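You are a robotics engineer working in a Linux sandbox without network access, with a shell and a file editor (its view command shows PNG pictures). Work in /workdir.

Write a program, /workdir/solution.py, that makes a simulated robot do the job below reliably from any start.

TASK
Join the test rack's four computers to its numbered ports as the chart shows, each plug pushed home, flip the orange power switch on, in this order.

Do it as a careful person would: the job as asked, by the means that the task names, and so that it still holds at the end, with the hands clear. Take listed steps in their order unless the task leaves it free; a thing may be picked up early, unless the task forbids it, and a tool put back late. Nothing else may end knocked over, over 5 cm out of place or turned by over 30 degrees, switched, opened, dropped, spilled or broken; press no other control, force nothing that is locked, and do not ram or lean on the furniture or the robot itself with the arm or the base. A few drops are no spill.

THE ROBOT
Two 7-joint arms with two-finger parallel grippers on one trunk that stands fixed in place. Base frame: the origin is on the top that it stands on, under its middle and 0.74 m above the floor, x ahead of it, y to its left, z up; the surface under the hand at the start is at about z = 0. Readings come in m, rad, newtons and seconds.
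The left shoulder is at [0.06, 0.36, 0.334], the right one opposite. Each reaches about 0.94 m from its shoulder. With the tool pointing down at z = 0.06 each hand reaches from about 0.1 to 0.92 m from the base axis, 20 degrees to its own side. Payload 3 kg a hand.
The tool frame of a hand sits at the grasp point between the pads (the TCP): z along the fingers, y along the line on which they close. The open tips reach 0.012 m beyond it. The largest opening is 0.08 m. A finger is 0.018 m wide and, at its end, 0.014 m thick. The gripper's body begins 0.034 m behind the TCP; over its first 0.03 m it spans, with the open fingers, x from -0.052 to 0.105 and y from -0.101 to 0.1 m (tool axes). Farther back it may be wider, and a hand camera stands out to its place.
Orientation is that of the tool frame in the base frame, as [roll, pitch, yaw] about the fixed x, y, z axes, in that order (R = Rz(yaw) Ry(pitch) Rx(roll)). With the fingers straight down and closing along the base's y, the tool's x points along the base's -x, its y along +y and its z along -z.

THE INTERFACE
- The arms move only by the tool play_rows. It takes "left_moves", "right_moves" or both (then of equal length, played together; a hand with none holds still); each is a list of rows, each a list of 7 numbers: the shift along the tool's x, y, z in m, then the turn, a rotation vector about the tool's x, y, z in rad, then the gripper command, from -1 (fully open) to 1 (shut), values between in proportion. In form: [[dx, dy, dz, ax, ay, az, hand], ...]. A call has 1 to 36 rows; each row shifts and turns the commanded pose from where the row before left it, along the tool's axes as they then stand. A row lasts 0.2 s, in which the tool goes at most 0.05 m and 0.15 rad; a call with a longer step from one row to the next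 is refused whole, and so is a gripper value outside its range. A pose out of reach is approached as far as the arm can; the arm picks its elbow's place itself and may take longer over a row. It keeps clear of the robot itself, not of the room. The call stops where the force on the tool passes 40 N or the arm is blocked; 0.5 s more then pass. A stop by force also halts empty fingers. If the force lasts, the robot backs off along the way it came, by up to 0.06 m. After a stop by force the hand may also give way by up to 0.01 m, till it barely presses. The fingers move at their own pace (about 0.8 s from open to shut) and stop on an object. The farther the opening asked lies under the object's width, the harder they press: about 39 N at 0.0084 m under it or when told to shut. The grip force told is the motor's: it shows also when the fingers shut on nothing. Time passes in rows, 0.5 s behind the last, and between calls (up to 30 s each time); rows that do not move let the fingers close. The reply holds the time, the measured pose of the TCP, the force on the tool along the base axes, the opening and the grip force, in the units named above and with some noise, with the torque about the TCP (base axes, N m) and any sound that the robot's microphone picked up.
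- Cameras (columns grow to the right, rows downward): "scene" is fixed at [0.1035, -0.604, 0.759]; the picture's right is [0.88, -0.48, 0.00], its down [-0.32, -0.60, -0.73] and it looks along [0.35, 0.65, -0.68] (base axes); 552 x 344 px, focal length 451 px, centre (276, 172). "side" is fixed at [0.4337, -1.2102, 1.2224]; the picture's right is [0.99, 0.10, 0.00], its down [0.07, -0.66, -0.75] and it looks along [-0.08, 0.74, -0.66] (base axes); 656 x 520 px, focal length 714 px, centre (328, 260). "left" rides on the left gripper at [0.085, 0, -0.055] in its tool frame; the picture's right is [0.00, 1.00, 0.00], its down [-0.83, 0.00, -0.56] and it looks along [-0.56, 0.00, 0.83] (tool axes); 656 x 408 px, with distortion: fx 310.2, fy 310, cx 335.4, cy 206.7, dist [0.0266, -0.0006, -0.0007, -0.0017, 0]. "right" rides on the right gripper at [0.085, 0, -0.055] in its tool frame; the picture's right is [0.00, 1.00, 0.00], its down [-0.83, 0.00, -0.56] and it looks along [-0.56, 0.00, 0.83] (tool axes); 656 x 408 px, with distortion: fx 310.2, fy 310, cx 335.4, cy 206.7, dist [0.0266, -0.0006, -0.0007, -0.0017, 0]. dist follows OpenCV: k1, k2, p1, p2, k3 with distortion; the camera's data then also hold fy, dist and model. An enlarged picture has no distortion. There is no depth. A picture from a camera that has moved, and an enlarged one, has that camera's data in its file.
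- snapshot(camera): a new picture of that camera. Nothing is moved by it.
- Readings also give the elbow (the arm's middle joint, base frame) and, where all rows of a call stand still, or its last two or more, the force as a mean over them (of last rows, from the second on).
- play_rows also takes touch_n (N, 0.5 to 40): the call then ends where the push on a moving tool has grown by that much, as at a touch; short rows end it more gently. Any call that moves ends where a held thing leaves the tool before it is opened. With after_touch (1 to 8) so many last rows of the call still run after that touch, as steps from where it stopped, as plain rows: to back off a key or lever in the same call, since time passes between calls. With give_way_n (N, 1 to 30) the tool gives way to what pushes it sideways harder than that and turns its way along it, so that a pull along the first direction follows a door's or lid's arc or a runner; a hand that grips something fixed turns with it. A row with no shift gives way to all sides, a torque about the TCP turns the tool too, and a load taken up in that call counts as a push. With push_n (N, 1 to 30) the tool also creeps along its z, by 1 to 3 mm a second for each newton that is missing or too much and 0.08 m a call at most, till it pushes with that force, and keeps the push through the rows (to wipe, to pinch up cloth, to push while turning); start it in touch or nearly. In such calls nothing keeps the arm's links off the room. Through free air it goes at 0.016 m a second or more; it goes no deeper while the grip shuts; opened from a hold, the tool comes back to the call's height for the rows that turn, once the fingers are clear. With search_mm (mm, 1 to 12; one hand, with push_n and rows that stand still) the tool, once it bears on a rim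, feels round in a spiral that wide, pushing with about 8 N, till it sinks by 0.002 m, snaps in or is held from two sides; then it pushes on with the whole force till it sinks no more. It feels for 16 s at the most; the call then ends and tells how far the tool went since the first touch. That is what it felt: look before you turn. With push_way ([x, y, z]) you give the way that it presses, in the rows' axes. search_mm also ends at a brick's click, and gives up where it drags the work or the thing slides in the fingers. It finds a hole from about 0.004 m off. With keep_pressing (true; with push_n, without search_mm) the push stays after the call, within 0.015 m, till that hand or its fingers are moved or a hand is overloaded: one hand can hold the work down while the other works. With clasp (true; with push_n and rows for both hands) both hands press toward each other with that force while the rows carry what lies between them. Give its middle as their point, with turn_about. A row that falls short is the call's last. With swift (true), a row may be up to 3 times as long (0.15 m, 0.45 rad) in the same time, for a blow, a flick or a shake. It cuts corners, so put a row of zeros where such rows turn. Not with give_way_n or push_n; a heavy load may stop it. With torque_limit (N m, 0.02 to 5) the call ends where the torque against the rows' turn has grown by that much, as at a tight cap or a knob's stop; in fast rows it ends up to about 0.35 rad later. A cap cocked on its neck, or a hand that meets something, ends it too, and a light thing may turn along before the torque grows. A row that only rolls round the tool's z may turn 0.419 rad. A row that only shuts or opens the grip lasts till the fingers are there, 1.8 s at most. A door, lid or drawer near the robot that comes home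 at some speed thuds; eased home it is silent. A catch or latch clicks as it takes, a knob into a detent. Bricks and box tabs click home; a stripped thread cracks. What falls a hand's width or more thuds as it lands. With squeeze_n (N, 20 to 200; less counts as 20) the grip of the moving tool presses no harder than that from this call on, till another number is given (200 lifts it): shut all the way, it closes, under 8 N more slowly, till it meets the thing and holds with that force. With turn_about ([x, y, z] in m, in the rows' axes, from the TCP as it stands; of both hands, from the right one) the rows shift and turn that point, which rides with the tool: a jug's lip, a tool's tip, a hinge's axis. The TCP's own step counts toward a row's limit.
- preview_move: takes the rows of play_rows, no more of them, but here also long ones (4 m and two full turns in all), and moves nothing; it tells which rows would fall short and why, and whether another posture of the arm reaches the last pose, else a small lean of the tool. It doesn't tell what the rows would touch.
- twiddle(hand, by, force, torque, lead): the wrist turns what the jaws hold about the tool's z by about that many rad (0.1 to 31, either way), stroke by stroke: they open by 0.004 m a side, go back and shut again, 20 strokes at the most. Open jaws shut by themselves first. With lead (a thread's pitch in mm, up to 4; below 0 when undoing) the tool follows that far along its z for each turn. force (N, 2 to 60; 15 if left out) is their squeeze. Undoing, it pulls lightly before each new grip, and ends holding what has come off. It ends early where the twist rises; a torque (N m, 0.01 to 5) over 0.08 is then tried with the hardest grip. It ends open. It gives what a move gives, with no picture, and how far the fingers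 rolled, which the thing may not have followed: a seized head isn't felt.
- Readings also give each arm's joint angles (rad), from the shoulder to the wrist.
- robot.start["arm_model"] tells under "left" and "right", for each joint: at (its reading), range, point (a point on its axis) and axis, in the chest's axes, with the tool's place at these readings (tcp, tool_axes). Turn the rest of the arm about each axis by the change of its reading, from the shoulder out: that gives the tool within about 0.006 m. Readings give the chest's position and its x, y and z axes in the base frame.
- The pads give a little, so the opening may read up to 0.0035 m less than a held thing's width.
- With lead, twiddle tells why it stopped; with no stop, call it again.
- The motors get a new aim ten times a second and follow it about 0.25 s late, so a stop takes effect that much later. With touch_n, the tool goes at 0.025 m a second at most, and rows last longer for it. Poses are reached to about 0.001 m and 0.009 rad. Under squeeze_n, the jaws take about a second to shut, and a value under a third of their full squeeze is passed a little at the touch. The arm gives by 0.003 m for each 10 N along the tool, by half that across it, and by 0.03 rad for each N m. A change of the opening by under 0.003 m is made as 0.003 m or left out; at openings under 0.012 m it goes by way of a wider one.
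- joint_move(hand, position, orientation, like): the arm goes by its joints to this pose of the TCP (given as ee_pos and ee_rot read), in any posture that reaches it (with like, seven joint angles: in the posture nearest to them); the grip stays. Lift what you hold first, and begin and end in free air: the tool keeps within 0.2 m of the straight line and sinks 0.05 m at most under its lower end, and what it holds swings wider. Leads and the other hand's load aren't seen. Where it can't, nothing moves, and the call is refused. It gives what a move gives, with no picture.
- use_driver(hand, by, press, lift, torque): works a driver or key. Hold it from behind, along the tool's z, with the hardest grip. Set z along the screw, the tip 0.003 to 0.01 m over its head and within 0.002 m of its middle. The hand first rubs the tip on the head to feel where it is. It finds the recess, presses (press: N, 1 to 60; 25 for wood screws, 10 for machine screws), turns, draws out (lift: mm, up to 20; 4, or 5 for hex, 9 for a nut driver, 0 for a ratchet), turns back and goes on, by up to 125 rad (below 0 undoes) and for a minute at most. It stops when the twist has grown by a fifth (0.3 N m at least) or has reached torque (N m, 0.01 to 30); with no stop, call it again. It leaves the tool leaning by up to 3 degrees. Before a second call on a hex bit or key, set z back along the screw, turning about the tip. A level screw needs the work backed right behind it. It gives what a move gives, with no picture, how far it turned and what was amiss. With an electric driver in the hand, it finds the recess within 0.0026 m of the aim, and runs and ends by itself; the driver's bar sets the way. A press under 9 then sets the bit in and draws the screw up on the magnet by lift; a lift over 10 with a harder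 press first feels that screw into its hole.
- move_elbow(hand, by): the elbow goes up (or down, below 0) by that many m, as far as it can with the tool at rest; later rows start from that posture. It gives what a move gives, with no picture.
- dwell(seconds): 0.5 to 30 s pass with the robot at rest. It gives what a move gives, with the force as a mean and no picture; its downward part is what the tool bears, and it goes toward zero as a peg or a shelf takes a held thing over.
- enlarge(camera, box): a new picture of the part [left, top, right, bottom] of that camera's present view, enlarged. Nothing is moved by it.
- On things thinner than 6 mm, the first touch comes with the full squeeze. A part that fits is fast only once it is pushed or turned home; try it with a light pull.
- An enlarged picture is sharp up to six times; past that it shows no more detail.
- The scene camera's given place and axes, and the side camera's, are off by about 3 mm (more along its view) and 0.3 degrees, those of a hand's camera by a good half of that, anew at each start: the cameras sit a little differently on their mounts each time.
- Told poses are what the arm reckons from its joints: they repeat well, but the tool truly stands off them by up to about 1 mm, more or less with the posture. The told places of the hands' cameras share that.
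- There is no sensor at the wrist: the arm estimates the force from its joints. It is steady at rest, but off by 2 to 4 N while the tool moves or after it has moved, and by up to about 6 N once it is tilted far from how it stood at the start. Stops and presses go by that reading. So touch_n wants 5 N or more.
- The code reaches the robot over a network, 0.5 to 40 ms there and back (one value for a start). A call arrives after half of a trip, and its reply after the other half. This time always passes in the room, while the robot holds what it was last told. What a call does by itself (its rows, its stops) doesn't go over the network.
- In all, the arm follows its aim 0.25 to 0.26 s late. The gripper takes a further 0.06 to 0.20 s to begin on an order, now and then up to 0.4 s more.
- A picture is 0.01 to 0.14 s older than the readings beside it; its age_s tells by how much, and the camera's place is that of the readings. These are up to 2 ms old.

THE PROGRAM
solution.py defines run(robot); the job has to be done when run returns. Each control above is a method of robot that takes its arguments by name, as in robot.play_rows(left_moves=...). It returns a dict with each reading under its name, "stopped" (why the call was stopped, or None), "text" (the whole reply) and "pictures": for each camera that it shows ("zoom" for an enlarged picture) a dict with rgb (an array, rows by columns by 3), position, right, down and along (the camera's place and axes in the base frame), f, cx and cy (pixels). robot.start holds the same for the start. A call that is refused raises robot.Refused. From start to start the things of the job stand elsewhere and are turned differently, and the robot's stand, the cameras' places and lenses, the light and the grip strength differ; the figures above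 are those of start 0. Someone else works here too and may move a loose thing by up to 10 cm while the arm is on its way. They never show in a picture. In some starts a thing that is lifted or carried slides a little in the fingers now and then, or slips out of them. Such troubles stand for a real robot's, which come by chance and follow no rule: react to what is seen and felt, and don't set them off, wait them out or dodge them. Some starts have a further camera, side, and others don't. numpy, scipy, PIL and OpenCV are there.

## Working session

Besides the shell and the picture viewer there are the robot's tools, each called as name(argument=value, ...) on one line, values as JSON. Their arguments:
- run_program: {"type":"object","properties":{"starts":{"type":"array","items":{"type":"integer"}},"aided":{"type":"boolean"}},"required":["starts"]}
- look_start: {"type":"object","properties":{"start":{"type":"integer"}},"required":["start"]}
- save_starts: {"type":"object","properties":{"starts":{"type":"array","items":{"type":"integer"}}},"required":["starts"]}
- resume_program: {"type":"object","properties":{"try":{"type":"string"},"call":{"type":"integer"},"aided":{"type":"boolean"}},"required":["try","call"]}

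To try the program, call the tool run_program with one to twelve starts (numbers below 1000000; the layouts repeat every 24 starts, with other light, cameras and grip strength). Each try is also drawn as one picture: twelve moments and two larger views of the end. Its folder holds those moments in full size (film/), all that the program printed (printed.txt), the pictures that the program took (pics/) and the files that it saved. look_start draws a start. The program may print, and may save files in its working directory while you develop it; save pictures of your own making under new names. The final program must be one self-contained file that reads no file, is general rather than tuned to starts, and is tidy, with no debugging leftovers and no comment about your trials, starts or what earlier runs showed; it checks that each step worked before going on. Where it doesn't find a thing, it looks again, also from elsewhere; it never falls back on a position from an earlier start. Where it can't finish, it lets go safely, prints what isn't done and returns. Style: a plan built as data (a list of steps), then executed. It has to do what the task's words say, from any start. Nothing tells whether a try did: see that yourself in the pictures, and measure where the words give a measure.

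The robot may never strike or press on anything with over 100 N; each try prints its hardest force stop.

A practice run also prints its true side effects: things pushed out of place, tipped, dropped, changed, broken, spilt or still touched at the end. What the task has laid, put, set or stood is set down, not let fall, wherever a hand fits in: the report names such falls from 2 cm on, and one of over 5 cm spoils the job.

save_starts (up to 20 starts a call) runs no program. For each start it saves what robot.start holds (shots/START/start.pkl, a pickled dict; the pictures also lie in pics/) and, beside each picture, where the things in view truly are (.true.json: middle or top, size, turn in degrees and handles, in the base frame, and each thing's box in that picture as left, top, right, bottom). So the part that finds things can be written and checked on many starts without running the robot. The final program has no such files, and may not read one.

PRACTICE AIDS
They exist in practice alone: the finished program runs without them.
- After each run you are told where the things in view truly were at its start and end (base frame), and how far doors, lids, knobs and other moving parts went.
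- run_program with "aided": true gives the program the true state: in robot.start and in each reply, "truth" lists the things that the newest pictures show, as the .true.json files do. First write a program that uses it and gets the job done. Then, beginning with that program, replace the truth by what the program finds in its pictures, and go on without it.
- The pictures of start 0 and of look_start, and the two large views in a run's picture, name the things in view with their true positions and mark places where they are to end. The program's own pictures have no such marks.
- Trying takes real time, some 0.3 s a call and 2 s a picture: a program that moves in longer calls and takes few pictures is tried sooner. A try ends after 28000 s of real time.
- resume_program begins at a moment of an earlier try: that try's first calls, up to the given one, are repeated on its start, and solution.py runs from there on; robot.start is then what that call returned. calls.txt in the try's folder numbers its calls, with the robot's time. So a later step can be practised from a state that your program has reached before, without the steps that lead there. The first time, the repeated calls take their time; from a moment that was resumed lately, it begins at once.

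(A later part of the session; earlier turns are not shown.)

run_program(starts=[0,2,14], aided=true)

```text
start 0: the program ran to its end; ended at 469 s after 315 calls; force stops 1, the hardest at 40 N; side effects: pb yellow lead a is still touched; picture: runs/014_start0/film.png
truly, at the start (base frame, m): red patch lead middle [0.223, 0.264, 0.003]; red plug middle [0.197, 0.14, 0.006], turned 176.0 degrees; red plug middle [0.24, 0.135, 0.006], turned 179.0 degrees; yellow patch lead middle [0.282, 0.273, 0.004]; yellow plug middle [0.336, 0.154, 0.006], turned -146.0 degrees; yellow plug middle [0.37, 0.183, 0.006], turned -150.0 degrees; green patch lead middle [0.185, -0.142, 0.003]; green plug middle [0.184, -0.013, 0.006], turned -9.0 degrees; green plug middle [0.227, -0.021, 0.006], turned -9.0 degrees; blue patch lead middle [0.27, -0.153, 0.003]; blue plug middle [0.297, -0.027, 0.006], turned -22.0 degrees; blue plug middle [0.338, -0.044, 0.006], turned -22.0 degrees; orange power switch middle [0.436, -0.021, 0.089], slid to 0.0 (shut 0.0, open 0.016); patch chart middle [0.644, -0.033, 0.187], turned -91.0 degrees; air station hood middle [0.325, -0.32, 0.032], turned -90.0 degrees; scrap tray middle [0.44, -0.412, 0.011], turned -90.0 degrees
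truly, at the end (base frame, m): red patch lead middle [0.211, 0.264, 0.004]; red plug middle [0.165, 0.143, 0.006], turned 165.0 degrees; red plug middle [0.207, 0.139, 0.006], turned 166.0 degrees; yellow patch lead middle [0.278, 0.221, 0.014]; yellow plug middle [0.364, 0.146, 0.049], turned -89.0 degrees; yellow plug middle [0.376, 0.149, 0.006], turned -147.0 degrees; green patch lead middle [0.185, -0.141, 0.003]; green plug middle [0.184, -0.013, 0.006], turned -9.0 degrees; green plug middle [0.227, -0.02, 0.006], turned -9.0 degrees; blue patch lead middle [0.281, -0.056, 0.026]; blue plug middle [0.405, -0.015, 0.048], turned -90.0 degrees; blue plug middle [0.405, -0.081, 0.048], turned -90.0 degrees; orange power switch middle [0.436, -0.021, 0.089], slid to 0.0 (shut 0.0, open 0.016); patch chart middle [0.644, -0.033, 0.187], turned -91.0 degrees
truly, parts that move: orange power switch slides from 0 (shut) to 16 (open) mm: 0 at the start, 0 to 0 on the way, 0 at the end
plug blue into jack 8: a move fell short
plug yellow into jack 1: the yellow plug did not go home
letting go: the arm was stopped on its way
plug yellow into jack 1: the yellow plug sits badly in the fingers
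plug yellow into jack 1: the yellow plug did not go home
plug yellow into jack 1: the yellow plug did not go home
plug yellow into jack 1: the yellow plug did not go home
letting go: the arm was stopped on its way
plug yellow into jack 1: the yellow plug had to be moved first
plug yellow into jack 1: the yellow plug had to be moved first
plug yellow into jack 1: the yellow plug had to be moved first
Not done: plug yellow into jack 1
plug yellow into jack 2: the yellow plug had to be moved first
plug yellow into jack 2: the yellow plug had to be moved first
Traceback (most recent call last):
  File "solution.py", line 1142, in run
    try: _run(robot)
         ~~~~^^^^^^^
  File "solution.py", line 1081, in run
    if not attempt(job, *step):
           ~~~~~~~^^^^^^^^^^^^
  File "solution.py", line 1059, in attempt
    action(*arguments)
    ~~~~~~^^^^^^^^^^^^
  File "solution.py", line 1129, in f
    r=fn(*a,**k)
  File "solution.py", line 953, in plug_in
    self.seat(colour, jack, grasp)
    ~~~~~~~~~^^^^^^^^^^^^^^^^^^^^^
  File "solution.py", line 1129, in f
    r=fn(*a,**k)
  File "solution.py", line 982, in seat
    held, mouth = held_plug(view, colour, nose, rack.axes), rack.spot_jack(view, jack)
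                  ~~~~~~~~~^^^^^^^^^^^^^^^^^^^^^^^^^^^^^^^
  File "solution.py", line 1129, in f
    r=fn(*a,**k)
  File "solution.py", line 697, in held_plug
    seen = spot_contacts(view, near + axes @ (CONTACTS - [NOSE_TIP, 0, 0]))
  File "solution.py", line 689, in spot_contacts
    middle = where + [left + columns.max(), top + rows.max()]
             ~~~~~~^~~~~~~~~~~~~~~~~~~~~~~~~~~~~~~~~~~~~~~~~~
TypeError: unsupported operand type(s) for +: 'NoneType' and 'list'

END 2 seated, t=469

start 2: the program ran to its end; ended at 1343 s after 966 calls; force stops 3, the hardest at 46 N; side effects: none; picture: runs/014_start2/film.png
truly, at the start (base frame, m): red patch lead middle [0.279, 0.269, 0.003]; red plug middle [0.199, 0.169, 0.006], turned 151.0 degrees; red plug middle [0.237, 0.148, 0.006], turned 151.0 degrees; yellow patch lead middle [0.367, 0.256, 0.003]; yellow plug middle [0.307, 0.147, 0.006], turned 154.0 degrees; yellow plug middle [0.346, 0.128, 0.006], turned 154.0 degrees; green patch lead middle [0.214, -0.166, 0.003]; green plug middle [0.19, -0.04, 0.006], turned 1.0 degrees; green plug middle [0.234, -0.04, 0.006], turned 1.0 degrees; blue patch lead middle [0.361, -0.064, 0.003]; blue plug middle [0.337, 0.062, 0.006], turned 1.0 degrees; blue plug middle [0.381, 0.063, 0.006], turned 1.0 degrees; orange power switch middle [0.436, -0.021, 0.089], slid to 0.0 (shut 0.0, open 0.016); patch chart middle [0.619, 0.062, 0.187], turned -90.0 degrees
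truly, at the end (base frame, m): red patch lead middle [0.278, 0.131, 0.019]; red plug middle [0.099, 0.159, 0.006], turned 96.0 degrees; red plug middle [0.404, 0.017, 0.049], turned -90.0 degrees; yellow patch lead middle [0.298, 0.293, 0.004]; yellow plug middle [0.328, 0.176, 0.006], turned 38.0 degrees; yellow plug middle [0.396, 0.221, 0.007], turned 50.0 degrees; green patch lead middle [0.294, -0.036, 0.025]; green plug middle [0.404, 0.081, 0.048], turned -90.0 degrees; green plug middle [0.404, -0.151, 0.048], turned -90.0 degrees; blue patch lead middle [0.282, -0.053, 0.023]; blue plug middle [0.404, -0.015, 0.048], turned -89.0 degrees; blue plug middle [0.405, -0.081, 0.048], turned -90.0 degrees; orange power switch middle [0.452, -0.021, 0.089], slid to 0.016 (shut 0.0, open 0.016)
truly, parts that move: orange power switch slides from 0 (shut) to 16 (open) mm: 0 at the start, 0 to 16 on the way, 16 at the end
plug blue into jack 8: the blue plug did not go home
plug blue into jack 8: the blue plug did not go home
plug blue into jack 8: the blue plug did not go home
plug blue into jack 8: the blue plug did not go home
plug yellow into jack 1: the yellow plug did not go home
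plug yellow into jack 1: the yellow plug did not go home
letting go: the arm was stopped on its way
plug yellow into jack 1: the yellow plug did not go home
plug yellow into jack 1: the yellow plug's contacts do not show
plug yellow into jack 1: the yellow plug's contacts do not show
plug yellow into jack 1: the yellow plug's contacts do not show
plug yellow into jack 1: the yellow plug's contacts do not show
plug yellow into jack 1: the yellow plug's contacts do not show
Not done: plug yellow into jack 1
plug yellow into jack 2: the yellow plug's contacts do not show
plug yellow into jack 2: the yellow plug's contacts do not show
plug yellow into jack 2: the yellow plug's contacts do not show
plug yellow into jack 2: the yellow plug's contacts do not show
plug yellow into jack 2: the yellow plug's contacts do not show
plug yellow into jack 2: the yellow plug's contacts do not show
plug yellow into jack 2: the yellow plug's contacts do not show
plug yellow into jack 2: the yellow plug's contacts do not show
Not done: plug yellow into jack 2
plug green into jack 9: the green plug's contacts do not show
plug green into jack 9: the green plug did not go home
plug green into jack 9: the green plug sits badly in the fingers
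plug green into jack 9: the green plug sits badly in the fingers
plug green into jack 9: the green plug sits badly in the fingers
plug red into jack 0: the red plug did not go home
plug red into jack 0: the red plug did not go home
plug red into jack 0: the red plug did not go home
plug red into jack 0: the red plug did not go home
plug red into jack 0: the red plug did not go home
plug red into jack 0: the red plug did not go home
plug red into jack 0: the red plug did not go home
letting go: the arm was stopped on its way
plug red into jack 0: the arm was stopped on its way
Not done: plug red into jack 0
END 5 seated, t=1343

start 14: the program ran to its end; ended at 879 s after 599 calls; force stops 1, the hardest at 50 N; side effects: none; picture: runs/014_start14/film.png
truly, at the start (base frame, m): red patch lead middle [0.235, 0.212, 0.003]; red plug middle [0.198, 0.09, 0.006], turned 173.0 degrees; red plug middle [0.241, 0.084, 0.006], turned 173.0 degrees; yellow patch lead middle [0.371, 0.265, 0.003]; yellow plug middle [0.347, 0.139, 0.006], turned 179.0 degrees; yellow plug middle [0.391, 0.138, 0.006], turned 179.0 degrees; green patch lead middle [0.171, -0.139, 0.003]; green plug middle [0.183, -0.012, 0.006], turned -15.0 degrees; green plug middle [0.225, -0.024, 0.006], turned -16.0 degrees; blue patch lead middle [0.329, -0.135, 0.003]; blue plug middle [0.31, -0.008, 0.006], turned -1.0 degrees; blue plug middle [0.354, -0.01, 0.006], turned -2.0 degrees; orange power switch middle [0.436, -0.071, 0.089], slid to 0.0 (shut 0.0, open 0.016); patch chart middle [0.627, -0.085, 0.187], turned -97.0 degrees
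truly, at the end (base frame, m): red patch lead middle [0.19, 0.207, 0.003]; red plug middle [0.112, 0.111, 0.006], turned 148.0 degrees; red plug middle [0.121, 0.099, 0.006], turned 143.0 degrees; yellow patch lead middle [0.293, 0.194, 0.005]; yellow plug middle [0.393, 0.136, 0.016], turned -111.0 degrees; yellow plug middle [0.398, 0.116, 0.006], turned -142.0 degrees; green patch lead middle [0.293, -0.086, 0.028]; green plug middle [0.404, 0.031, 0.048], turned -90.0 degrees; green plug middle [0.405, -0.201, 0.048], turned -90.0 degrees; blue patch lead middle [0.288, -0.108, 0.024]; blue plug middle [0.405, -0.131, 0.048], turned -90.0 degrees; blue plug middle [0.405, -0.065, 0.048], turned -90.0 degrees; orange power switch middle [0.452, -0.071, 0.089], slid to 0.016 (shut 0.0, open 0.016)
truly, parts that move: orange power switch slides from 0 (shut) to 16 (open) mm: 0 at the start, 0 to 16 on the way, 16 at the end
plug yellow into jack 1: the yellow plug did not go home
letting go: the arm was stopped on its way
plug yellow into jack 1: the yellow plug had to be moved first
plug yellow into jack 1: the yellow plug had to be moved first
plug yellow into jack 1: the yellow plug had to be moved first
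plug yellow into jack 1: the yellow plug had to be moved first
plug yellow into jack 1: the yellow plug had to be moved first
plug yellow into jack 1: the yellow plug had to be moved first
plug yellow into jack 1: the yellow plug had to be moved first
Not done: plug yellow into jack 1
plug yellow into jack 2: the yellow plug had to be moved first
plug yellow into jack 2: the yellow plug had to be moved first
plug yellow into jack 2: the yellow plug had to be moved first
plug yellow into jack 2: the yellow plug had to be moved first
plug yellow into jack 2: the yellow plug had to be moved first
plug yellow into jack 2: the yellow plug had to be moved first
plug yellow into jack 2: the yellow plug had to be moved first
plug yellow into jack 2: the yellow plug had to be moved first
Not done: plug yellow into jack 2
plug blue into jack 7: the blue plug had to be moved first
plug red into jack 0: the red plug had to be moved first
plug red into jack 0: the red plug had to be moved first
plug red into jack 0: the red plug had to be moved first
plug red into jack 0: the red plug had to be moved first
plug red into jack 0: the red plug had to be moved first
plug red into jack 0: the red plug had to be moved first
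plug red into jack 0: the red plug had to be moved first
plug red into jack 0: the red plug is no longer where it was seen
Not done: plug red into jack 0
plug red into jack 6: the red plug is no longer where it was seen
plug red into jack 6: something is in the fingers' way at the red plug
plug red into jack 6: something is in the fingers' way at the red plug
plug red into jack 6: something is in the fingers' way at the red plug
plug red into jack 6: the red plug is no longer where it was seen
plug red into jack 6: the red plug is no longer where it was seen
plug red into jack 6: the red plug is no longer where it was seen
plug red into jack 6: the red plug is no longer where it was seen
Not done: plug red into jack 6
END 4 seated, t=879
```

```bash
cd /workdir; sed -n 1,175p runs/014_start0/log.txt | cut -c1-260
```

```text
> get_ready
< calibrate [. 0.861]
  2 r play_ 441.1 -210.1 350.5 F 1 -1 0 w80.0  
< calibrate [. 0.742]
  3 l play_ 439.8 293.5 393.8 F 1 2 0 w80.0  
  4 l joint 450.4 360.1 499.8 F 1 1 -1 w80.0 [0.0, -0.5, -0.0, 2.2, 0.0, 1.5, 0.0] 
> survey
  8 r joint 290.4 50.1 170.3 F 1 -2 1 w80.0 [-0.1, 0.1, 1.2, 2.5, -0.6, 0.5, 1.6] 
  PIC v000_survey b(338,-44,6|68,90) b(297,-27,6|68,90) g(227,-21,6|81,90) g(184,-13,6|81,90) r(240,135,6|-91,90) r(197,140,6|-94,90) y(370,183,6|-60,90) y(336,154,6|-56,90)
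< find_rack Rack(414.0,66.0,0.0157)
  10 r joint 289.3 63.7 170.1 F 0 -5 1 w80.0 [0.1, 0.1, 0.9, 2.5, -0.6, 0.5, 1.6] 
  PIC v001_survey b(338,-44,6|68,90) b(297,-27,6|68,90) g(227,-21,6|81,90) g(184,-13,6|81,90) r(240,135,6|-91,90) r(197,140,6|-94,90) y(370,183,6|-60,90) y(336,154,6|-56,90)
< find_rack Rack(414.3,66.3,0.0140)
  PIC v002_survey b(338,-44,6|68,90) b(297,-27,6|68,90) g(227,-21,6|81,90) g(184,-13,6|81,90) r(240,135,6|-91,90) r(197,140,6|-94,90) y(370,183,6|-60,90) y(336,154,6|-56,90)
  PIC v003_survey b(338,-44,6|68,90) b(297,-27,6|68,90) g(227,-21,6|81,90) g(184,-13,6|81,90) r(240,135,6|-91,90) r(197,140,6|-94,90) y(370,183,6|-60,90) y(336,154,6|-56,90)
  PIC v004_survey b(338,-44,6|68,90) b(297,-27,6|68,90) g(227,-21,6|81,90) g(184,-13,6|81,90) r(240,135,6|-91,90) r(197,140,6|-94,90) y(370,183,6|-60,90) y(336,154,6|-56,90)
  13 r joint 360.0 25.0 450.1 F 1 -2 -0 w80.0 [0.3, -0.5, 0.6, 2.2, -0.0, 1.1, 0.9] 
  PIC v005_survey b(338,-44,6|68,90) b(297,-27,6|68,90) g(227,-21,6|81,90) g(184,-13,6|81,90) r(240,135,6|-91,90) r(197,140,6|-94,90) y(370,183,6|-60,90) y(336,154,6|-56,90)
< read_chart {'red': (0, 6), 'yellow': (1, 2), 'green': (9, 4), 'blue': (
> make_room
  14 r joint 314.4 64.9 270.3 F 2 -2 2 w80.0 [0.3, 0.1, 0.6, 2.1, 0.3, 1.2, 0.8] 
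  PIC v006_loose_plugs b(338,-44,6|68,90) b(297,-27,6|68,90) g(227,-21,6|81,90) g(184,-13,6|81,90) r(240,135,6|-91,90) r(197,140,6|-94,90) y(370,183,6|-60,90) y(336,154,6|-56,90)
< loose_plugs [r(197,140|-94|0.96) r(240,135|-90|0.96) y(369,184|-61|0.97) y(335,155|-56|0.97) g(229,-21|81|0.94) g(185,-14|82|0.94) b(339,-43|69|0.97) b(298,-27|69|0.97)]
> rake y(369,184|-61|0.97) [r(197,140|-94|0.96) r(240,135|-90|0.96) y(369,184|-61|0.97) y(335,155|-56|0.97) g(229,-21
< rake_stroke [r(197,140|-94|0.96) [[0.2212 0.1599 0.0148] rot[-2.100e-02  3.042e+00  1.000e-03]] [[0.1828 0.1593 0.0148] rot[-2.100e-02  3.042e+00  1.000e-03]]]
< rake_stroke [r(197,140|-94|0.96) [[0.2212 0.1599 0.0148] rot[-2.100e-02  3.042e+00  1.000e-03]] [[0.1828 0.1593 0.0148] rot[-2.100e-02  3.042e+00  1.000e-03]]]
< rake_stroke [r(197,140|-94|0.96) [[0.2212 0.1599 0.0148] rot[-2.100e-02  3.042e+00  1.000e-03]] [[0.1828 0.1593 0.0148] rot[-2.100e-02  3.042e+00  1.000e-03]]]
< rake_stroke [r(197,140|-94|0.96) [[0.2212 0.1599 0.0148] rot[-2.100e-02  3.042e+00  1.000e-03]] [[0.1828 0.1593 0.0148] rot[-2.100e-02  3.042e+00  1.000e-03]]]
  17 r play_ 314.5 65.0 270.0 F 2 -2 2 w0.0  
  19 r joint 215.9 159.4 73.3 F -0 -3 2 w0.0 [1.2, 0.4, 0.1, 2.3, -0.3, 0.4, 1.5] 
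  20 r play_ 219.4 159.3 36.2 F 2 -2 1 w0.0  
  22 r play_ 221.5 159.6 15.3 F -0 -2 2 w0.0  
  24 r play_ 182.9 158.9 15.2 F 1 -3 0 w0.0  
  25 r play_ 188.4 159.2 15.3 F -0 -1 0 w0.0  
  26 r play_ 188.1 158.6 74.4 F -1 -2 -0 w0.0  
  29 r joint 314.9 64.7 269.8 F 2 -1 -2 w0.0 [0.3, 0.1, 0.6, 2.1, 0.3, 1.2, 0.8] 
  30 r play_ 314.9 64.8 269.7 F 2 -1 -2 w80.0  
  PIC v007_loose_plugs b(338,-44,6|68,90) b(297,-27,6|68,90) g(227,-21,6|81,90) g(184,-13,6|81,90) r(240,135,6|-91,90) r(164,143,6|-106,90) y(370,183,6|-60,90) y(336,154,6|-56,90)
< loose_plugs [r(240,135|-90|0.96) r(164,141|-106|0.95) y(369,184|-60|0.97) y(335,154|-56|0.97) g(185,-15|82|0.94) g(229,-21|82|0.94) b(339,-43|69|0.96) b(299,-27|69|0.96)]
> rake y(369,184|-60|0.97) [r(240,135|-90|0.96) r(164,141|-106|0.95) y(369,184|-60|0.97) y(335,154|-56|0.97) g(185,-1
< rake_stroke [r(240,135|-90|0.96) [[0.2636 0.1549 0.0148] rot[-2.100e-02  3.042e+00  1.000e-03]] [[0.2248 0.1544 0.0148] rot[-2.100e-02  3.042e+00  1.000e-03]]]
< rake_stroke [r(240,135|-90|0.96) [[0.2636 0.1549 0.0148] rot[-2.100e-02  3.042e+00  1.000e-03]] [[0.2248 0.1544 0.0148] rot[-2.100e-02  3.042e+00  1.000e-03]]]
< rake_stroke [r(240,135|-90|0.96) [[0.2636 0.1549 0.0148] rot[-2.100e-02  3.042e+00  1.000e-03]] [[0.2248 0.1544 0.0148] rot[-2.100e-02  3.042e+00  1.000e-03]]]
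  32 r play_ 314.9 64.8 269.7 F 2 -1 -2 w0.0  
  35 r joint 257.2 155.0 74.2 F 1 -1 1 w0.0 [1.4, 0.5, -0.2, 2.2, -0.0, 0.4, 1.2] 
  36 r play_ 261.9 154.5 37.2 F -0 -2 1 w0.0  
  39 r play_ 263.6 155.2 14.7 F -1 -2 2 w0.0  
  41 r play_ 225.1 154.2 14.4 F 3 -2 0 w0.0  
  42 r play_ 229.7 153.9 14.3 F 0 -0 2 w0.0  
  43 r play_ 230.0 153.7 73.1 F 1 -1 0 w0.0  
  45 r joint 315.1 64.8 269.9 F 2 -0 -2 w0.0 [0.3, 0.1, 0.7, 2.1, 0.3, 1.2, 0.8] 
  47 r play_ 315.0 64.9 269.8 F 2 -0 -2 w79.7  
  PIC v008_loose_plugs b(338,-44,6|68,90) b(297,-27,6|68,90) g(227,-21,6|81,90) g(184,-13,6|81,90) r(207,140,6|-107,90) r(164,143,6|-106,90) y(370,183,6|-60,90) y(336,154,6|-56,90)
< loose_plugs [r(207,140|-108|0.95) r(164,141|-106|0.95) y(335,155|-56|0.98) y(369,184|-60|0.97) g(185,-14|82|0.94) g(229,-21|81|0.94) b(339,-43|69|0.97) b(298,-27|69|0.96)]
> rake y(369,184|-60|0.97) [r(207,140|-108|0.95) r(164,141|-106|0.95) y(335,155|-56|0.98) y(369,184|-60|0.97) g(185,-
< rake_stroke [y(335,155|-56|0.98) [[0.3588 0.1718 0.0148] rot[-2.100e-02  3.042e+00  1.000e-03]] [[0.2666 0.1705 0.0148] rot[-2.100e-02  3.042e+00  1.000e-03]]]
< rake_stroke [y(335,155|-56|0.98) [[0.3588 0.1718 0.0148] rot[-2.100e-02  3.042e+00  1.000e-03]] [[0.2666 0.1705 0.0148] rot[-2.100e-02  3.042e+00  1.000e-03]]]
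  49 r play_ 315.1 64.9 269.9 F 2 -0 -2 w0.0  
  51 r joint 352.8 172.1 73.7 F 2 -3 2 w0.0 [1.2, 0.6, -0.2, 2.0, 0.0, 0.5, 1.1] 
  52 r play_ 357.1 171.4 36.2 F 2 -2 2 w0.0  
  54 r play_ 358.4 172.2 24.0 F 0 -1 1 w0.0  TOUCH
  59 r play_ 266.3 170.7 22.7 F 4 -2 1 w0.0  
  60 r play_ 271.6 170.2 22.6 F 1 -2 0 w0.0  
  61 r play_ 271.6 170.2 73.3 F 1 -1 -1 w0.0  
  63 r joint 314.5 64.1 269.8 F 1 -1 -2 w0.0 [0.3, 0.1, 0.6, 2.1, 0.3, 1.2, 0.8] 
  65 r play_ 314.5 64.2 269.8 F 2 -1 -1 w80.0  
  PIC v009_loose_plugs b(338,-44,6|68,90) b(297,-27,6|68,90) g(227,-21,6|81,90) g(184,-13,6|81,90) r(207,140,6|-108,90) r(164,143,6|-106,90) y(369,183,6|-60,90) y(316,142,6|-64,90)
< loose_plugs [r(164,141|-106|0.95) r(207,139|-107|0.95) y(368,183|-60|0.97) y(316,142|-63|0.96) g(228,-22|82|0.96) g(185,-15|82|0.94) b(298,-28|69|0.96) b(339,-44|69|0.96)]
> rake y(368,183|-60|0.97) [r(164,141|-106|0.95) r(207,139|-107|0.95) y(368,183|-60|0.97) y(316,142|-63|0.96) g(228,-
< rake_stroke [y(316,142|-63|0.96) [[0.3399 0.1602 0.0148] rot[-2.100e-02  3.042e+00  1.000e-03]] [[0.2668 0.1591 0.0148] rot[-2.100e-02  3.042e+00  1.000e-03]]]
< rake_stroke [y(316,142|-63|0.96) [[0.3399 0.1602 0.0148] rot[-2.100e-02  3.042e+00  1.000e-03]] [[0.2668 0.1591 0.0148] rot[-2.100e-02  3.042e+00  1.000e-03]]]
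  67 r play_ 314.5 64.2 269.8 F 2 -1 -1 w0.0  
  69 r joint 334.1 160.2 73.4 F 2 -2 2 w0.0 [1.3, 0.5, -0.2, 2.1, -0.0, 0.5, 1.1] 
  70 r play_ 338.0 160.0 36.7 F 0 -2 2 w0.0  
  73 r play_ 340.2 160.1 14.2 F 1 -3 1 w0.0  
  76 r play_ 268.1 158.8 14.6 F 2 -1 1 w0.0  
  77 r play_ 273.0 159.0 14.3 F -1 -2 1 w0.0  
  78 r play_ 272.7 158.7 73.7 F 1 -2 -1 w0.0  
  81 r joint 314.2 65.0 270.0 F 1 0 -2 w0.0 [0.3, 0.1, 0.6, 2.1, 0.3, 1.2, 0.8] 
  82 r play_ 314.3 64.5 269.9 F 0 -0 -2 w79.6  
  PIC v010_loose_plugs b(338,-44,6|68,90) b(297,-27,6|68,90) g(227,-21,6|81,90) g(184,-13,6|81,90) r(207,140,6|-108,90) r(164,143,6|-106,90) y(369,183,6|-60,90) y(262,125,6|-81,90)
< loose_plugs [r(207,139|-107|0.95) r(164,141|-106|0.95) y(368,183|-60|0.98) y(261,125|-80|0.89) g(228,-21|82|0.94) g(185,-15|81|0.93) b(298,-27|69|0.97) b(339,-44|69|0.96)]
> rake y(368,183|-60|0.98) [r(207,139|-107|0.95) r(164,141|-106|0.95) y(368,183|-60|0.98) y(261,125|-80|0.89) g(228,-
< rake_stroke [y(368,183|-60|0.98) [[0.3862 0.2009 0.0168] rot[-0.018  2.642  0.005]] [[0.3082 0.1998 0.0148] rot[-2.100e-02  3.042e+00  1.000e-03]]]
  84 r play_ 314.3 64.5 269.8 F 0 -0 -2 w0.0  
  87 r joint 355.1 200.3 73.6 F 1 -4 1 w0.0 [1.5, 0.6, -0.4, 2.0, -0.6, 0.4, 1.7] 
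  88 r play_ 376.3 200.2 36.1 F 1 -1 1 w0.0  
  90 r play_ 385.9 200.5 17.2 F -1 -3 -0 w0.0  
  94 r play_ 308.3 199.3 15.6 F 3 -2 1 w0.0  
  95 r play_ 313.5 199.5 15.4 F 0 -2 1 w0.0  
  96 r play_ 313.2 198.8 73.8 F 0 -2 -0 w0.0  
  98 r joint 314.4 64.4 269.8 F 2 0 -1 w0.0 [0.3, 0.1, 0.6, 2.1, 0.3, 1.2, 0.8] 
  100 r play_ 314.6 64.6 269.9 F 2 0 -0 w80.0  
  PIC v011_loose_plugs b(338,-44,6|68,90) b(297,-27,6|68,90) g(227,-21,6|81,90) g(184,-13,6|81,90) r(207,140,6|-108,90) r(164,143,6|-106,90) y(305,154,6|-82,90) y(262,126,6|-81,90)
< loose_plugs [r(207,139|-108|0.96) r(164,141|-106|0.95) y(305,154|-81|0.95) y(261,125|-80|0.89) g(229,-22|81|0.94) g(185,-15|82|0.94) b(299,-27|69|0.97) b(339,-44|69|0.97)]
> rake b(339,-44|69|0.97) [r(207,139|-108|0.96) r(164,141|-106|0.95) y(305,154|-81|0.95) y(261,125|-80|0.89) g(229,-
< rake_stroke [b(299,-27|69|0.97) [[ 0.322  -0.0457  0.0148] rot[-2.100e-02  3.042e+00  1.000e-03]] [[ 0.2696 -0.0464  0.0148] rot[-2.100e-02  3.042e+00  1.000e-03]]]
< rake_stroke [b(299,-27|69|0.97) [[ 0.322  -0.0457  0.0148] rot[-2.100e-02  3.042e+00  1.000e-03]] [[ 0.2696 -0.0464  0.0148] rot[-2.100e-02  3.042e+00  1.000e-03]]]
  102 r play_ 314.6 64.6 269.9 F 3 0 -0 w0.0  
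  104 r joint 316.1 -45.7 73.9 F 3 -2 1 w0.0 [1.0, 0.2, -0.1, 2.7, -0.3, 0.2, 1.1] 
  105 r play_ 319.7 -45.7 36.2 F 0 -0 0 w0.0  
  107 r play_ 321.3 -46.0 23.8 F 1 -2 0 w0.0  TOUCH
  110 r play_ 269.6 -47.2 23.2 F 3 -1 1 w0.0  
  111 r play_ 274.4 -46.6 23.5 F -0 -2 3 w0.0  
  112 r play_ 274.1 -46.7 74.9 F 1 -2 -1 w0.0  
  114 r joint 314.7 64.8 270.3 F 2 0 -1 w0.0 [0.3, 0.1, 0.7, 2.1, 0.3, 1.2, 0.8] 
  116 r play_ 314.8 64.7 270.2 F 1 0 -1 w79.7  
  PIC v012_loose_plugs b(334,-42,6|65,90) b(267,-18,6|80,90) g(227,-21,6|81,90) g(184,-13,6|81,90) r(207,140,6|-108,90) r(164,143,6|-106,90) y(305,154,6|-82,90) y(262,126,6|-81,90)
< loose_plugs [r(164,142|-106|0.95) r(207,140|-107|0.95) y(305,154|-81|0.95) y(261,126|-81|0.89) g(185,-15|81|0.95) g(229,-21|81|0.94) b(268,-19|80|0.97) b(335,-42|66|0.97)]
> plug_in blue 8
  117 r joint 314.8 64.7 270.2 F 1 0 -2 w79.7 [0.3, 0.1, 0.7, 2.1, 0.3, 1.2, 0.8] 
  PIC v013_loose_plugs b(334,-42,6|65,90) b(267,-18,6|80,90) g(227,-21,6|81,90) g(184,-13,6|81,90) r(207,140,6|-108,90) r(164,143,6|-106,90) y(305,154,6|-82,90) y(262,126,6|-81,90)
< loose_plugs [r(164,142|-106|0.95) r(207,140|-107|0.95) y(305,155|-81|0.96) y(261,126|-80|0.88) g(185,-15|81|0.94) g(229,-21|81|0.94) b(268,-19|80|0.97) b(335,-42|66|0.96)]
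< best_way [3.672 right G(sk-0.2 t0.45 r-0.12 a-3 o29) [. .]]
< best_way [1.024 right G(sk0.0 t0.05 r0.00 a-3 o25) [. .]]
> take b(335,-42|66|0.96) G(sk-0.2 t0.45 r-0.12 a-3 o29) .
  119 r play_ 314.8 64.7 270.2 F 1 0 -1 w29.1  
  122 r joint 331.7 -46.2 74.1 F 0 -1 -1 w29.1 [1.2, 0.3, -0.2, 2.9, 0.0, -0.5, -0.1] 
  PIC v014_take b(334,-42,6|65,90) b(267,-18,6|80,90) g(227,-21,6|81,90) g(184,-13,6|81,90) r(207,140,6|-108,90) r(164,143,6|-106,90) y(305,154,6|-82,90) y(262,126,6|-81,90)
  123 r play_ 329.1 -47.2 50.1 F 1 -2 0 w29.1  
  124 r play_ 329.4 -46.2 45.8 F -1 -3 1 w29.1   right hand out of reach, approached as far as the arm can: row 1 (row 1: joint 6 at its end (1 is at the shoulder); short by 0.004 m and 0.0 rad)
!! plug blue into jack 8: a move fell short
> let_go
  125 r play_ 329.4 -46.4 73.8 F 0 -2 -1 w29.1  
> plug_in blue 8
  128 r joint 314.4 64.8 270.4 F 2 -0 -0 w29.1 [0.3, 0.1, 0.6, 2.1, 0.3, 1.2, 0.8] 
  129 r play_ 314.3 64.9 270.3 F 2 -1 -0 w80.0  
  PIC v015_loose_plugs b(334,-42,6|65,90) b(267,-18,6|80,90) g(227,-21,6|81,90) g(184,-13,6|81,90) r(207,140,6|-108,90) r(164,143,6|-106,90) y(305,154,6|-82,90) y(262,126,6|-81,90)
< loose_plugs [r(164,142|-106|0.95) r(207,140|-107|0.95) y(304,154|-82|0.94) y(261,126|-81|0.90) g(185,-15|81|0.94) g(228,-21|81|0.93) b(268,-19|80|0.97) b(335,-42|66|0.96)]
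< best_way [3.598 right G(sk-0.2 t0.25 r-0.12 a-7 o29) [. .]]
< best_way [1.012 right G(sk0.0 t0.05 r0.00 a-3 o25) [. .]]
> take b(335,-42|66|0.96) G(sk-0.2 t0.25 r-0.12 a-7 o29) .
  131 r play_ 314.4 64.9 270.3 F 2 -1 -0 w29.0  
  134 r joint 330.3 -50.1 73.5 F 2 -1 -0 w29.0 [1.4, 0.3, -0.4, 2.8, 0.1, -0.2, -0.1] 
  PIC v016_take b(334,-42,6|65,90) b(267,-18,6|80,90) g(227,-21,6|81,90) g(184,-13,6|81,90) r(207,140,6|-108,90) r(164,143,6|-106,90) y(305,154,6|-82,90) y(262,126,6|-81,90)
  135 r play_ 328.0 -49.8 49.3 F 1 -2 1 w29.0  
  136 r play_ 328.4 -50.1 33.0 F 2 -2 2 w29.0  
  137 r play_ 328.2 -49.9 19.1 F -1 -4 3 w29.0  
  138 r play_ 328.2 -49.9 19.6 F -1 -5 4 w12.7  
  140 r play_ 328.3 -49.9 73.7 F 0 -3 -2 w12.7  
  141 r joint 354.9 -80.9 74.2 F 0 -2 -1 w12.9 [1.7, 0.3, -0.7, 2.8, 0.3, -0.0, 0.6] 
  142 r play_ 354.7 -81.1 60.9 F 1 -1 2 w12.9  
> seat blue 8 G(sk-0.2 t0.25 r-0.12 a-7 o29)
  143 r play_ 354.5 -81.2 61.0 F 1 -1 1 w12.9  
  PIC v017_seat b(366,-81,48|1,92) b(267,-17,6|73,90) g(227,-21,6|81,90) g(184,-13,6|81,90) r(207,140,6|-108,90) r(164,143,6|-106,90) y(305,154,6|-82,90) y(262,126,6|-81,90)
< held_plug [[ 0.3875 -0.0803  0.0488] rot[0.031 0.02  0.014]]
  144 r play_ 363.4 -80.4 58.8 F 0 -4 1 w12.7  
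  145 r play_ 379.0 -80.4 58.3 F -2 -2 -1 w12.7  
  146 r play_ 381.2 -80.4 58.9 F 0 -3 -0 w12.7  TOUCH
  151 r play_ 393.6 -80.8 61.1 F -1 -4 -1 w12.7  STOP stopped in row 3 (right hand): it sank and bears again, or is held from two sides; the commanded pose is now t the right tool went since the first touch: [0.0105, -0.0003, 0.0022] heard: snap
  152 r play_ 393.6 -80.8 61.1 F -1 -4 -1 w12.7  
  153 r play_ 393.6 -80.8 61.1 F 0 -4 -1 w17.8  
  154 r play_ 393.2 -80.7 83.0 F 0 -2 -3 w17.8  
  155 r play_ 367.9 -81.3 87.6 F 1 -2 -0 w17.8  
> plug_in blue 7
  158 r joint 314.9 64.1 270.1 F 2 -2 -2 w17.8 [0.3, 0.1, 0.6, 2.1, 0.3, 1.2, 0.8] 
  159 r play_ 314.6 64.4 270.3 F 1 -2 -2 w80.0  
  PIC v018_loose_plugs b(405,-81,48|0,90) b(269,-5,6|69,90) g(227,-21,6|81,90) g(184,-13,6|81,90) r(207,140,6|-108,90) r(164,143,6|-106,90) y(305,154,6|-82,90) y(262,126,6|-81,90)
< loose_plugs [r(206,140|-108|0.96) r(164,142|-106|0.95) y(304,155|-81|0.94) y(261,126|-81|0.89) g(228,-21|82|0.94) g(185,-15|81|0.94) b(269,-6|70|0.97)]
< best_way [1.271 right G(sk0.0 t0.05 r0.00 a-3 o25) [. .]]
> take b(269,-6|70|0.97) G(sk0.0 t0.05 r0.00 a-3 o25) .
  161 r play_ 314.6 64.4 270.3 F 1 -2 -2 w25.0  
  163 r joint 268.2 -8.6 73.4 F 2 -2 1 w25.0 [1.0, 0.2, 0.0, 2.7, -0.0, 0.2, -0.2] 
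  PIC v019_take b(405,-81,48|0,90) b(269,-5,6|69,90) g(227,-21,6|81,90) g(184,-13,6|81,90) r(207,140,6|-108,90) r(164,143,6|-106,90) y(305,154,6|-82,90) y(262,126,6|-81,90)
  164 r play_ 266.5 -7.8 45.7 F 1 -2 3 w25.0  
  165 r play_ 266.4 -7.9 30.0 F 2 -2 2 w25.0  
  167 r play_ 266.9 -7.1 16.8 F 2 -1 1 w25.0  
  168 r play_ 266.9 -7.1 16.7 F 2 -1 1 w13.1  
  170 r play_ 267.2 -7.6 73.6 F 1 -1 -2 w13.1  
  172 r joint 353.4 -15.0 74.1 F 0 -1 2 w13.1 [1.0, 0.3, -0.1, 2.6, -0.0, 0.3, 0.9] 
  172 r play_ 353.7 -14.9 58.3 F 2 -3 2 w13.1  
> seat blue 7 G(sk0.0 t0.05 r0.00 a-3 o25)
  173 r play_ 353.6 -15.1 58.5 F 2 -3 3 w13.1  
  PIC v020_seat b(405,-81,48|0,90) b(357,-15,48|0,90) g(227,-21,6|81,90) g(184,-13,6|81,90) r(207,140,6|-108,90) r(164,143,6|-106,90) y(305,154,6|-82,90) y(262,126,6|-81,90)
< held_plug [[ 0.3785 -0.0148  0.0486] rot[-0.005  0.04   0.014]]
```

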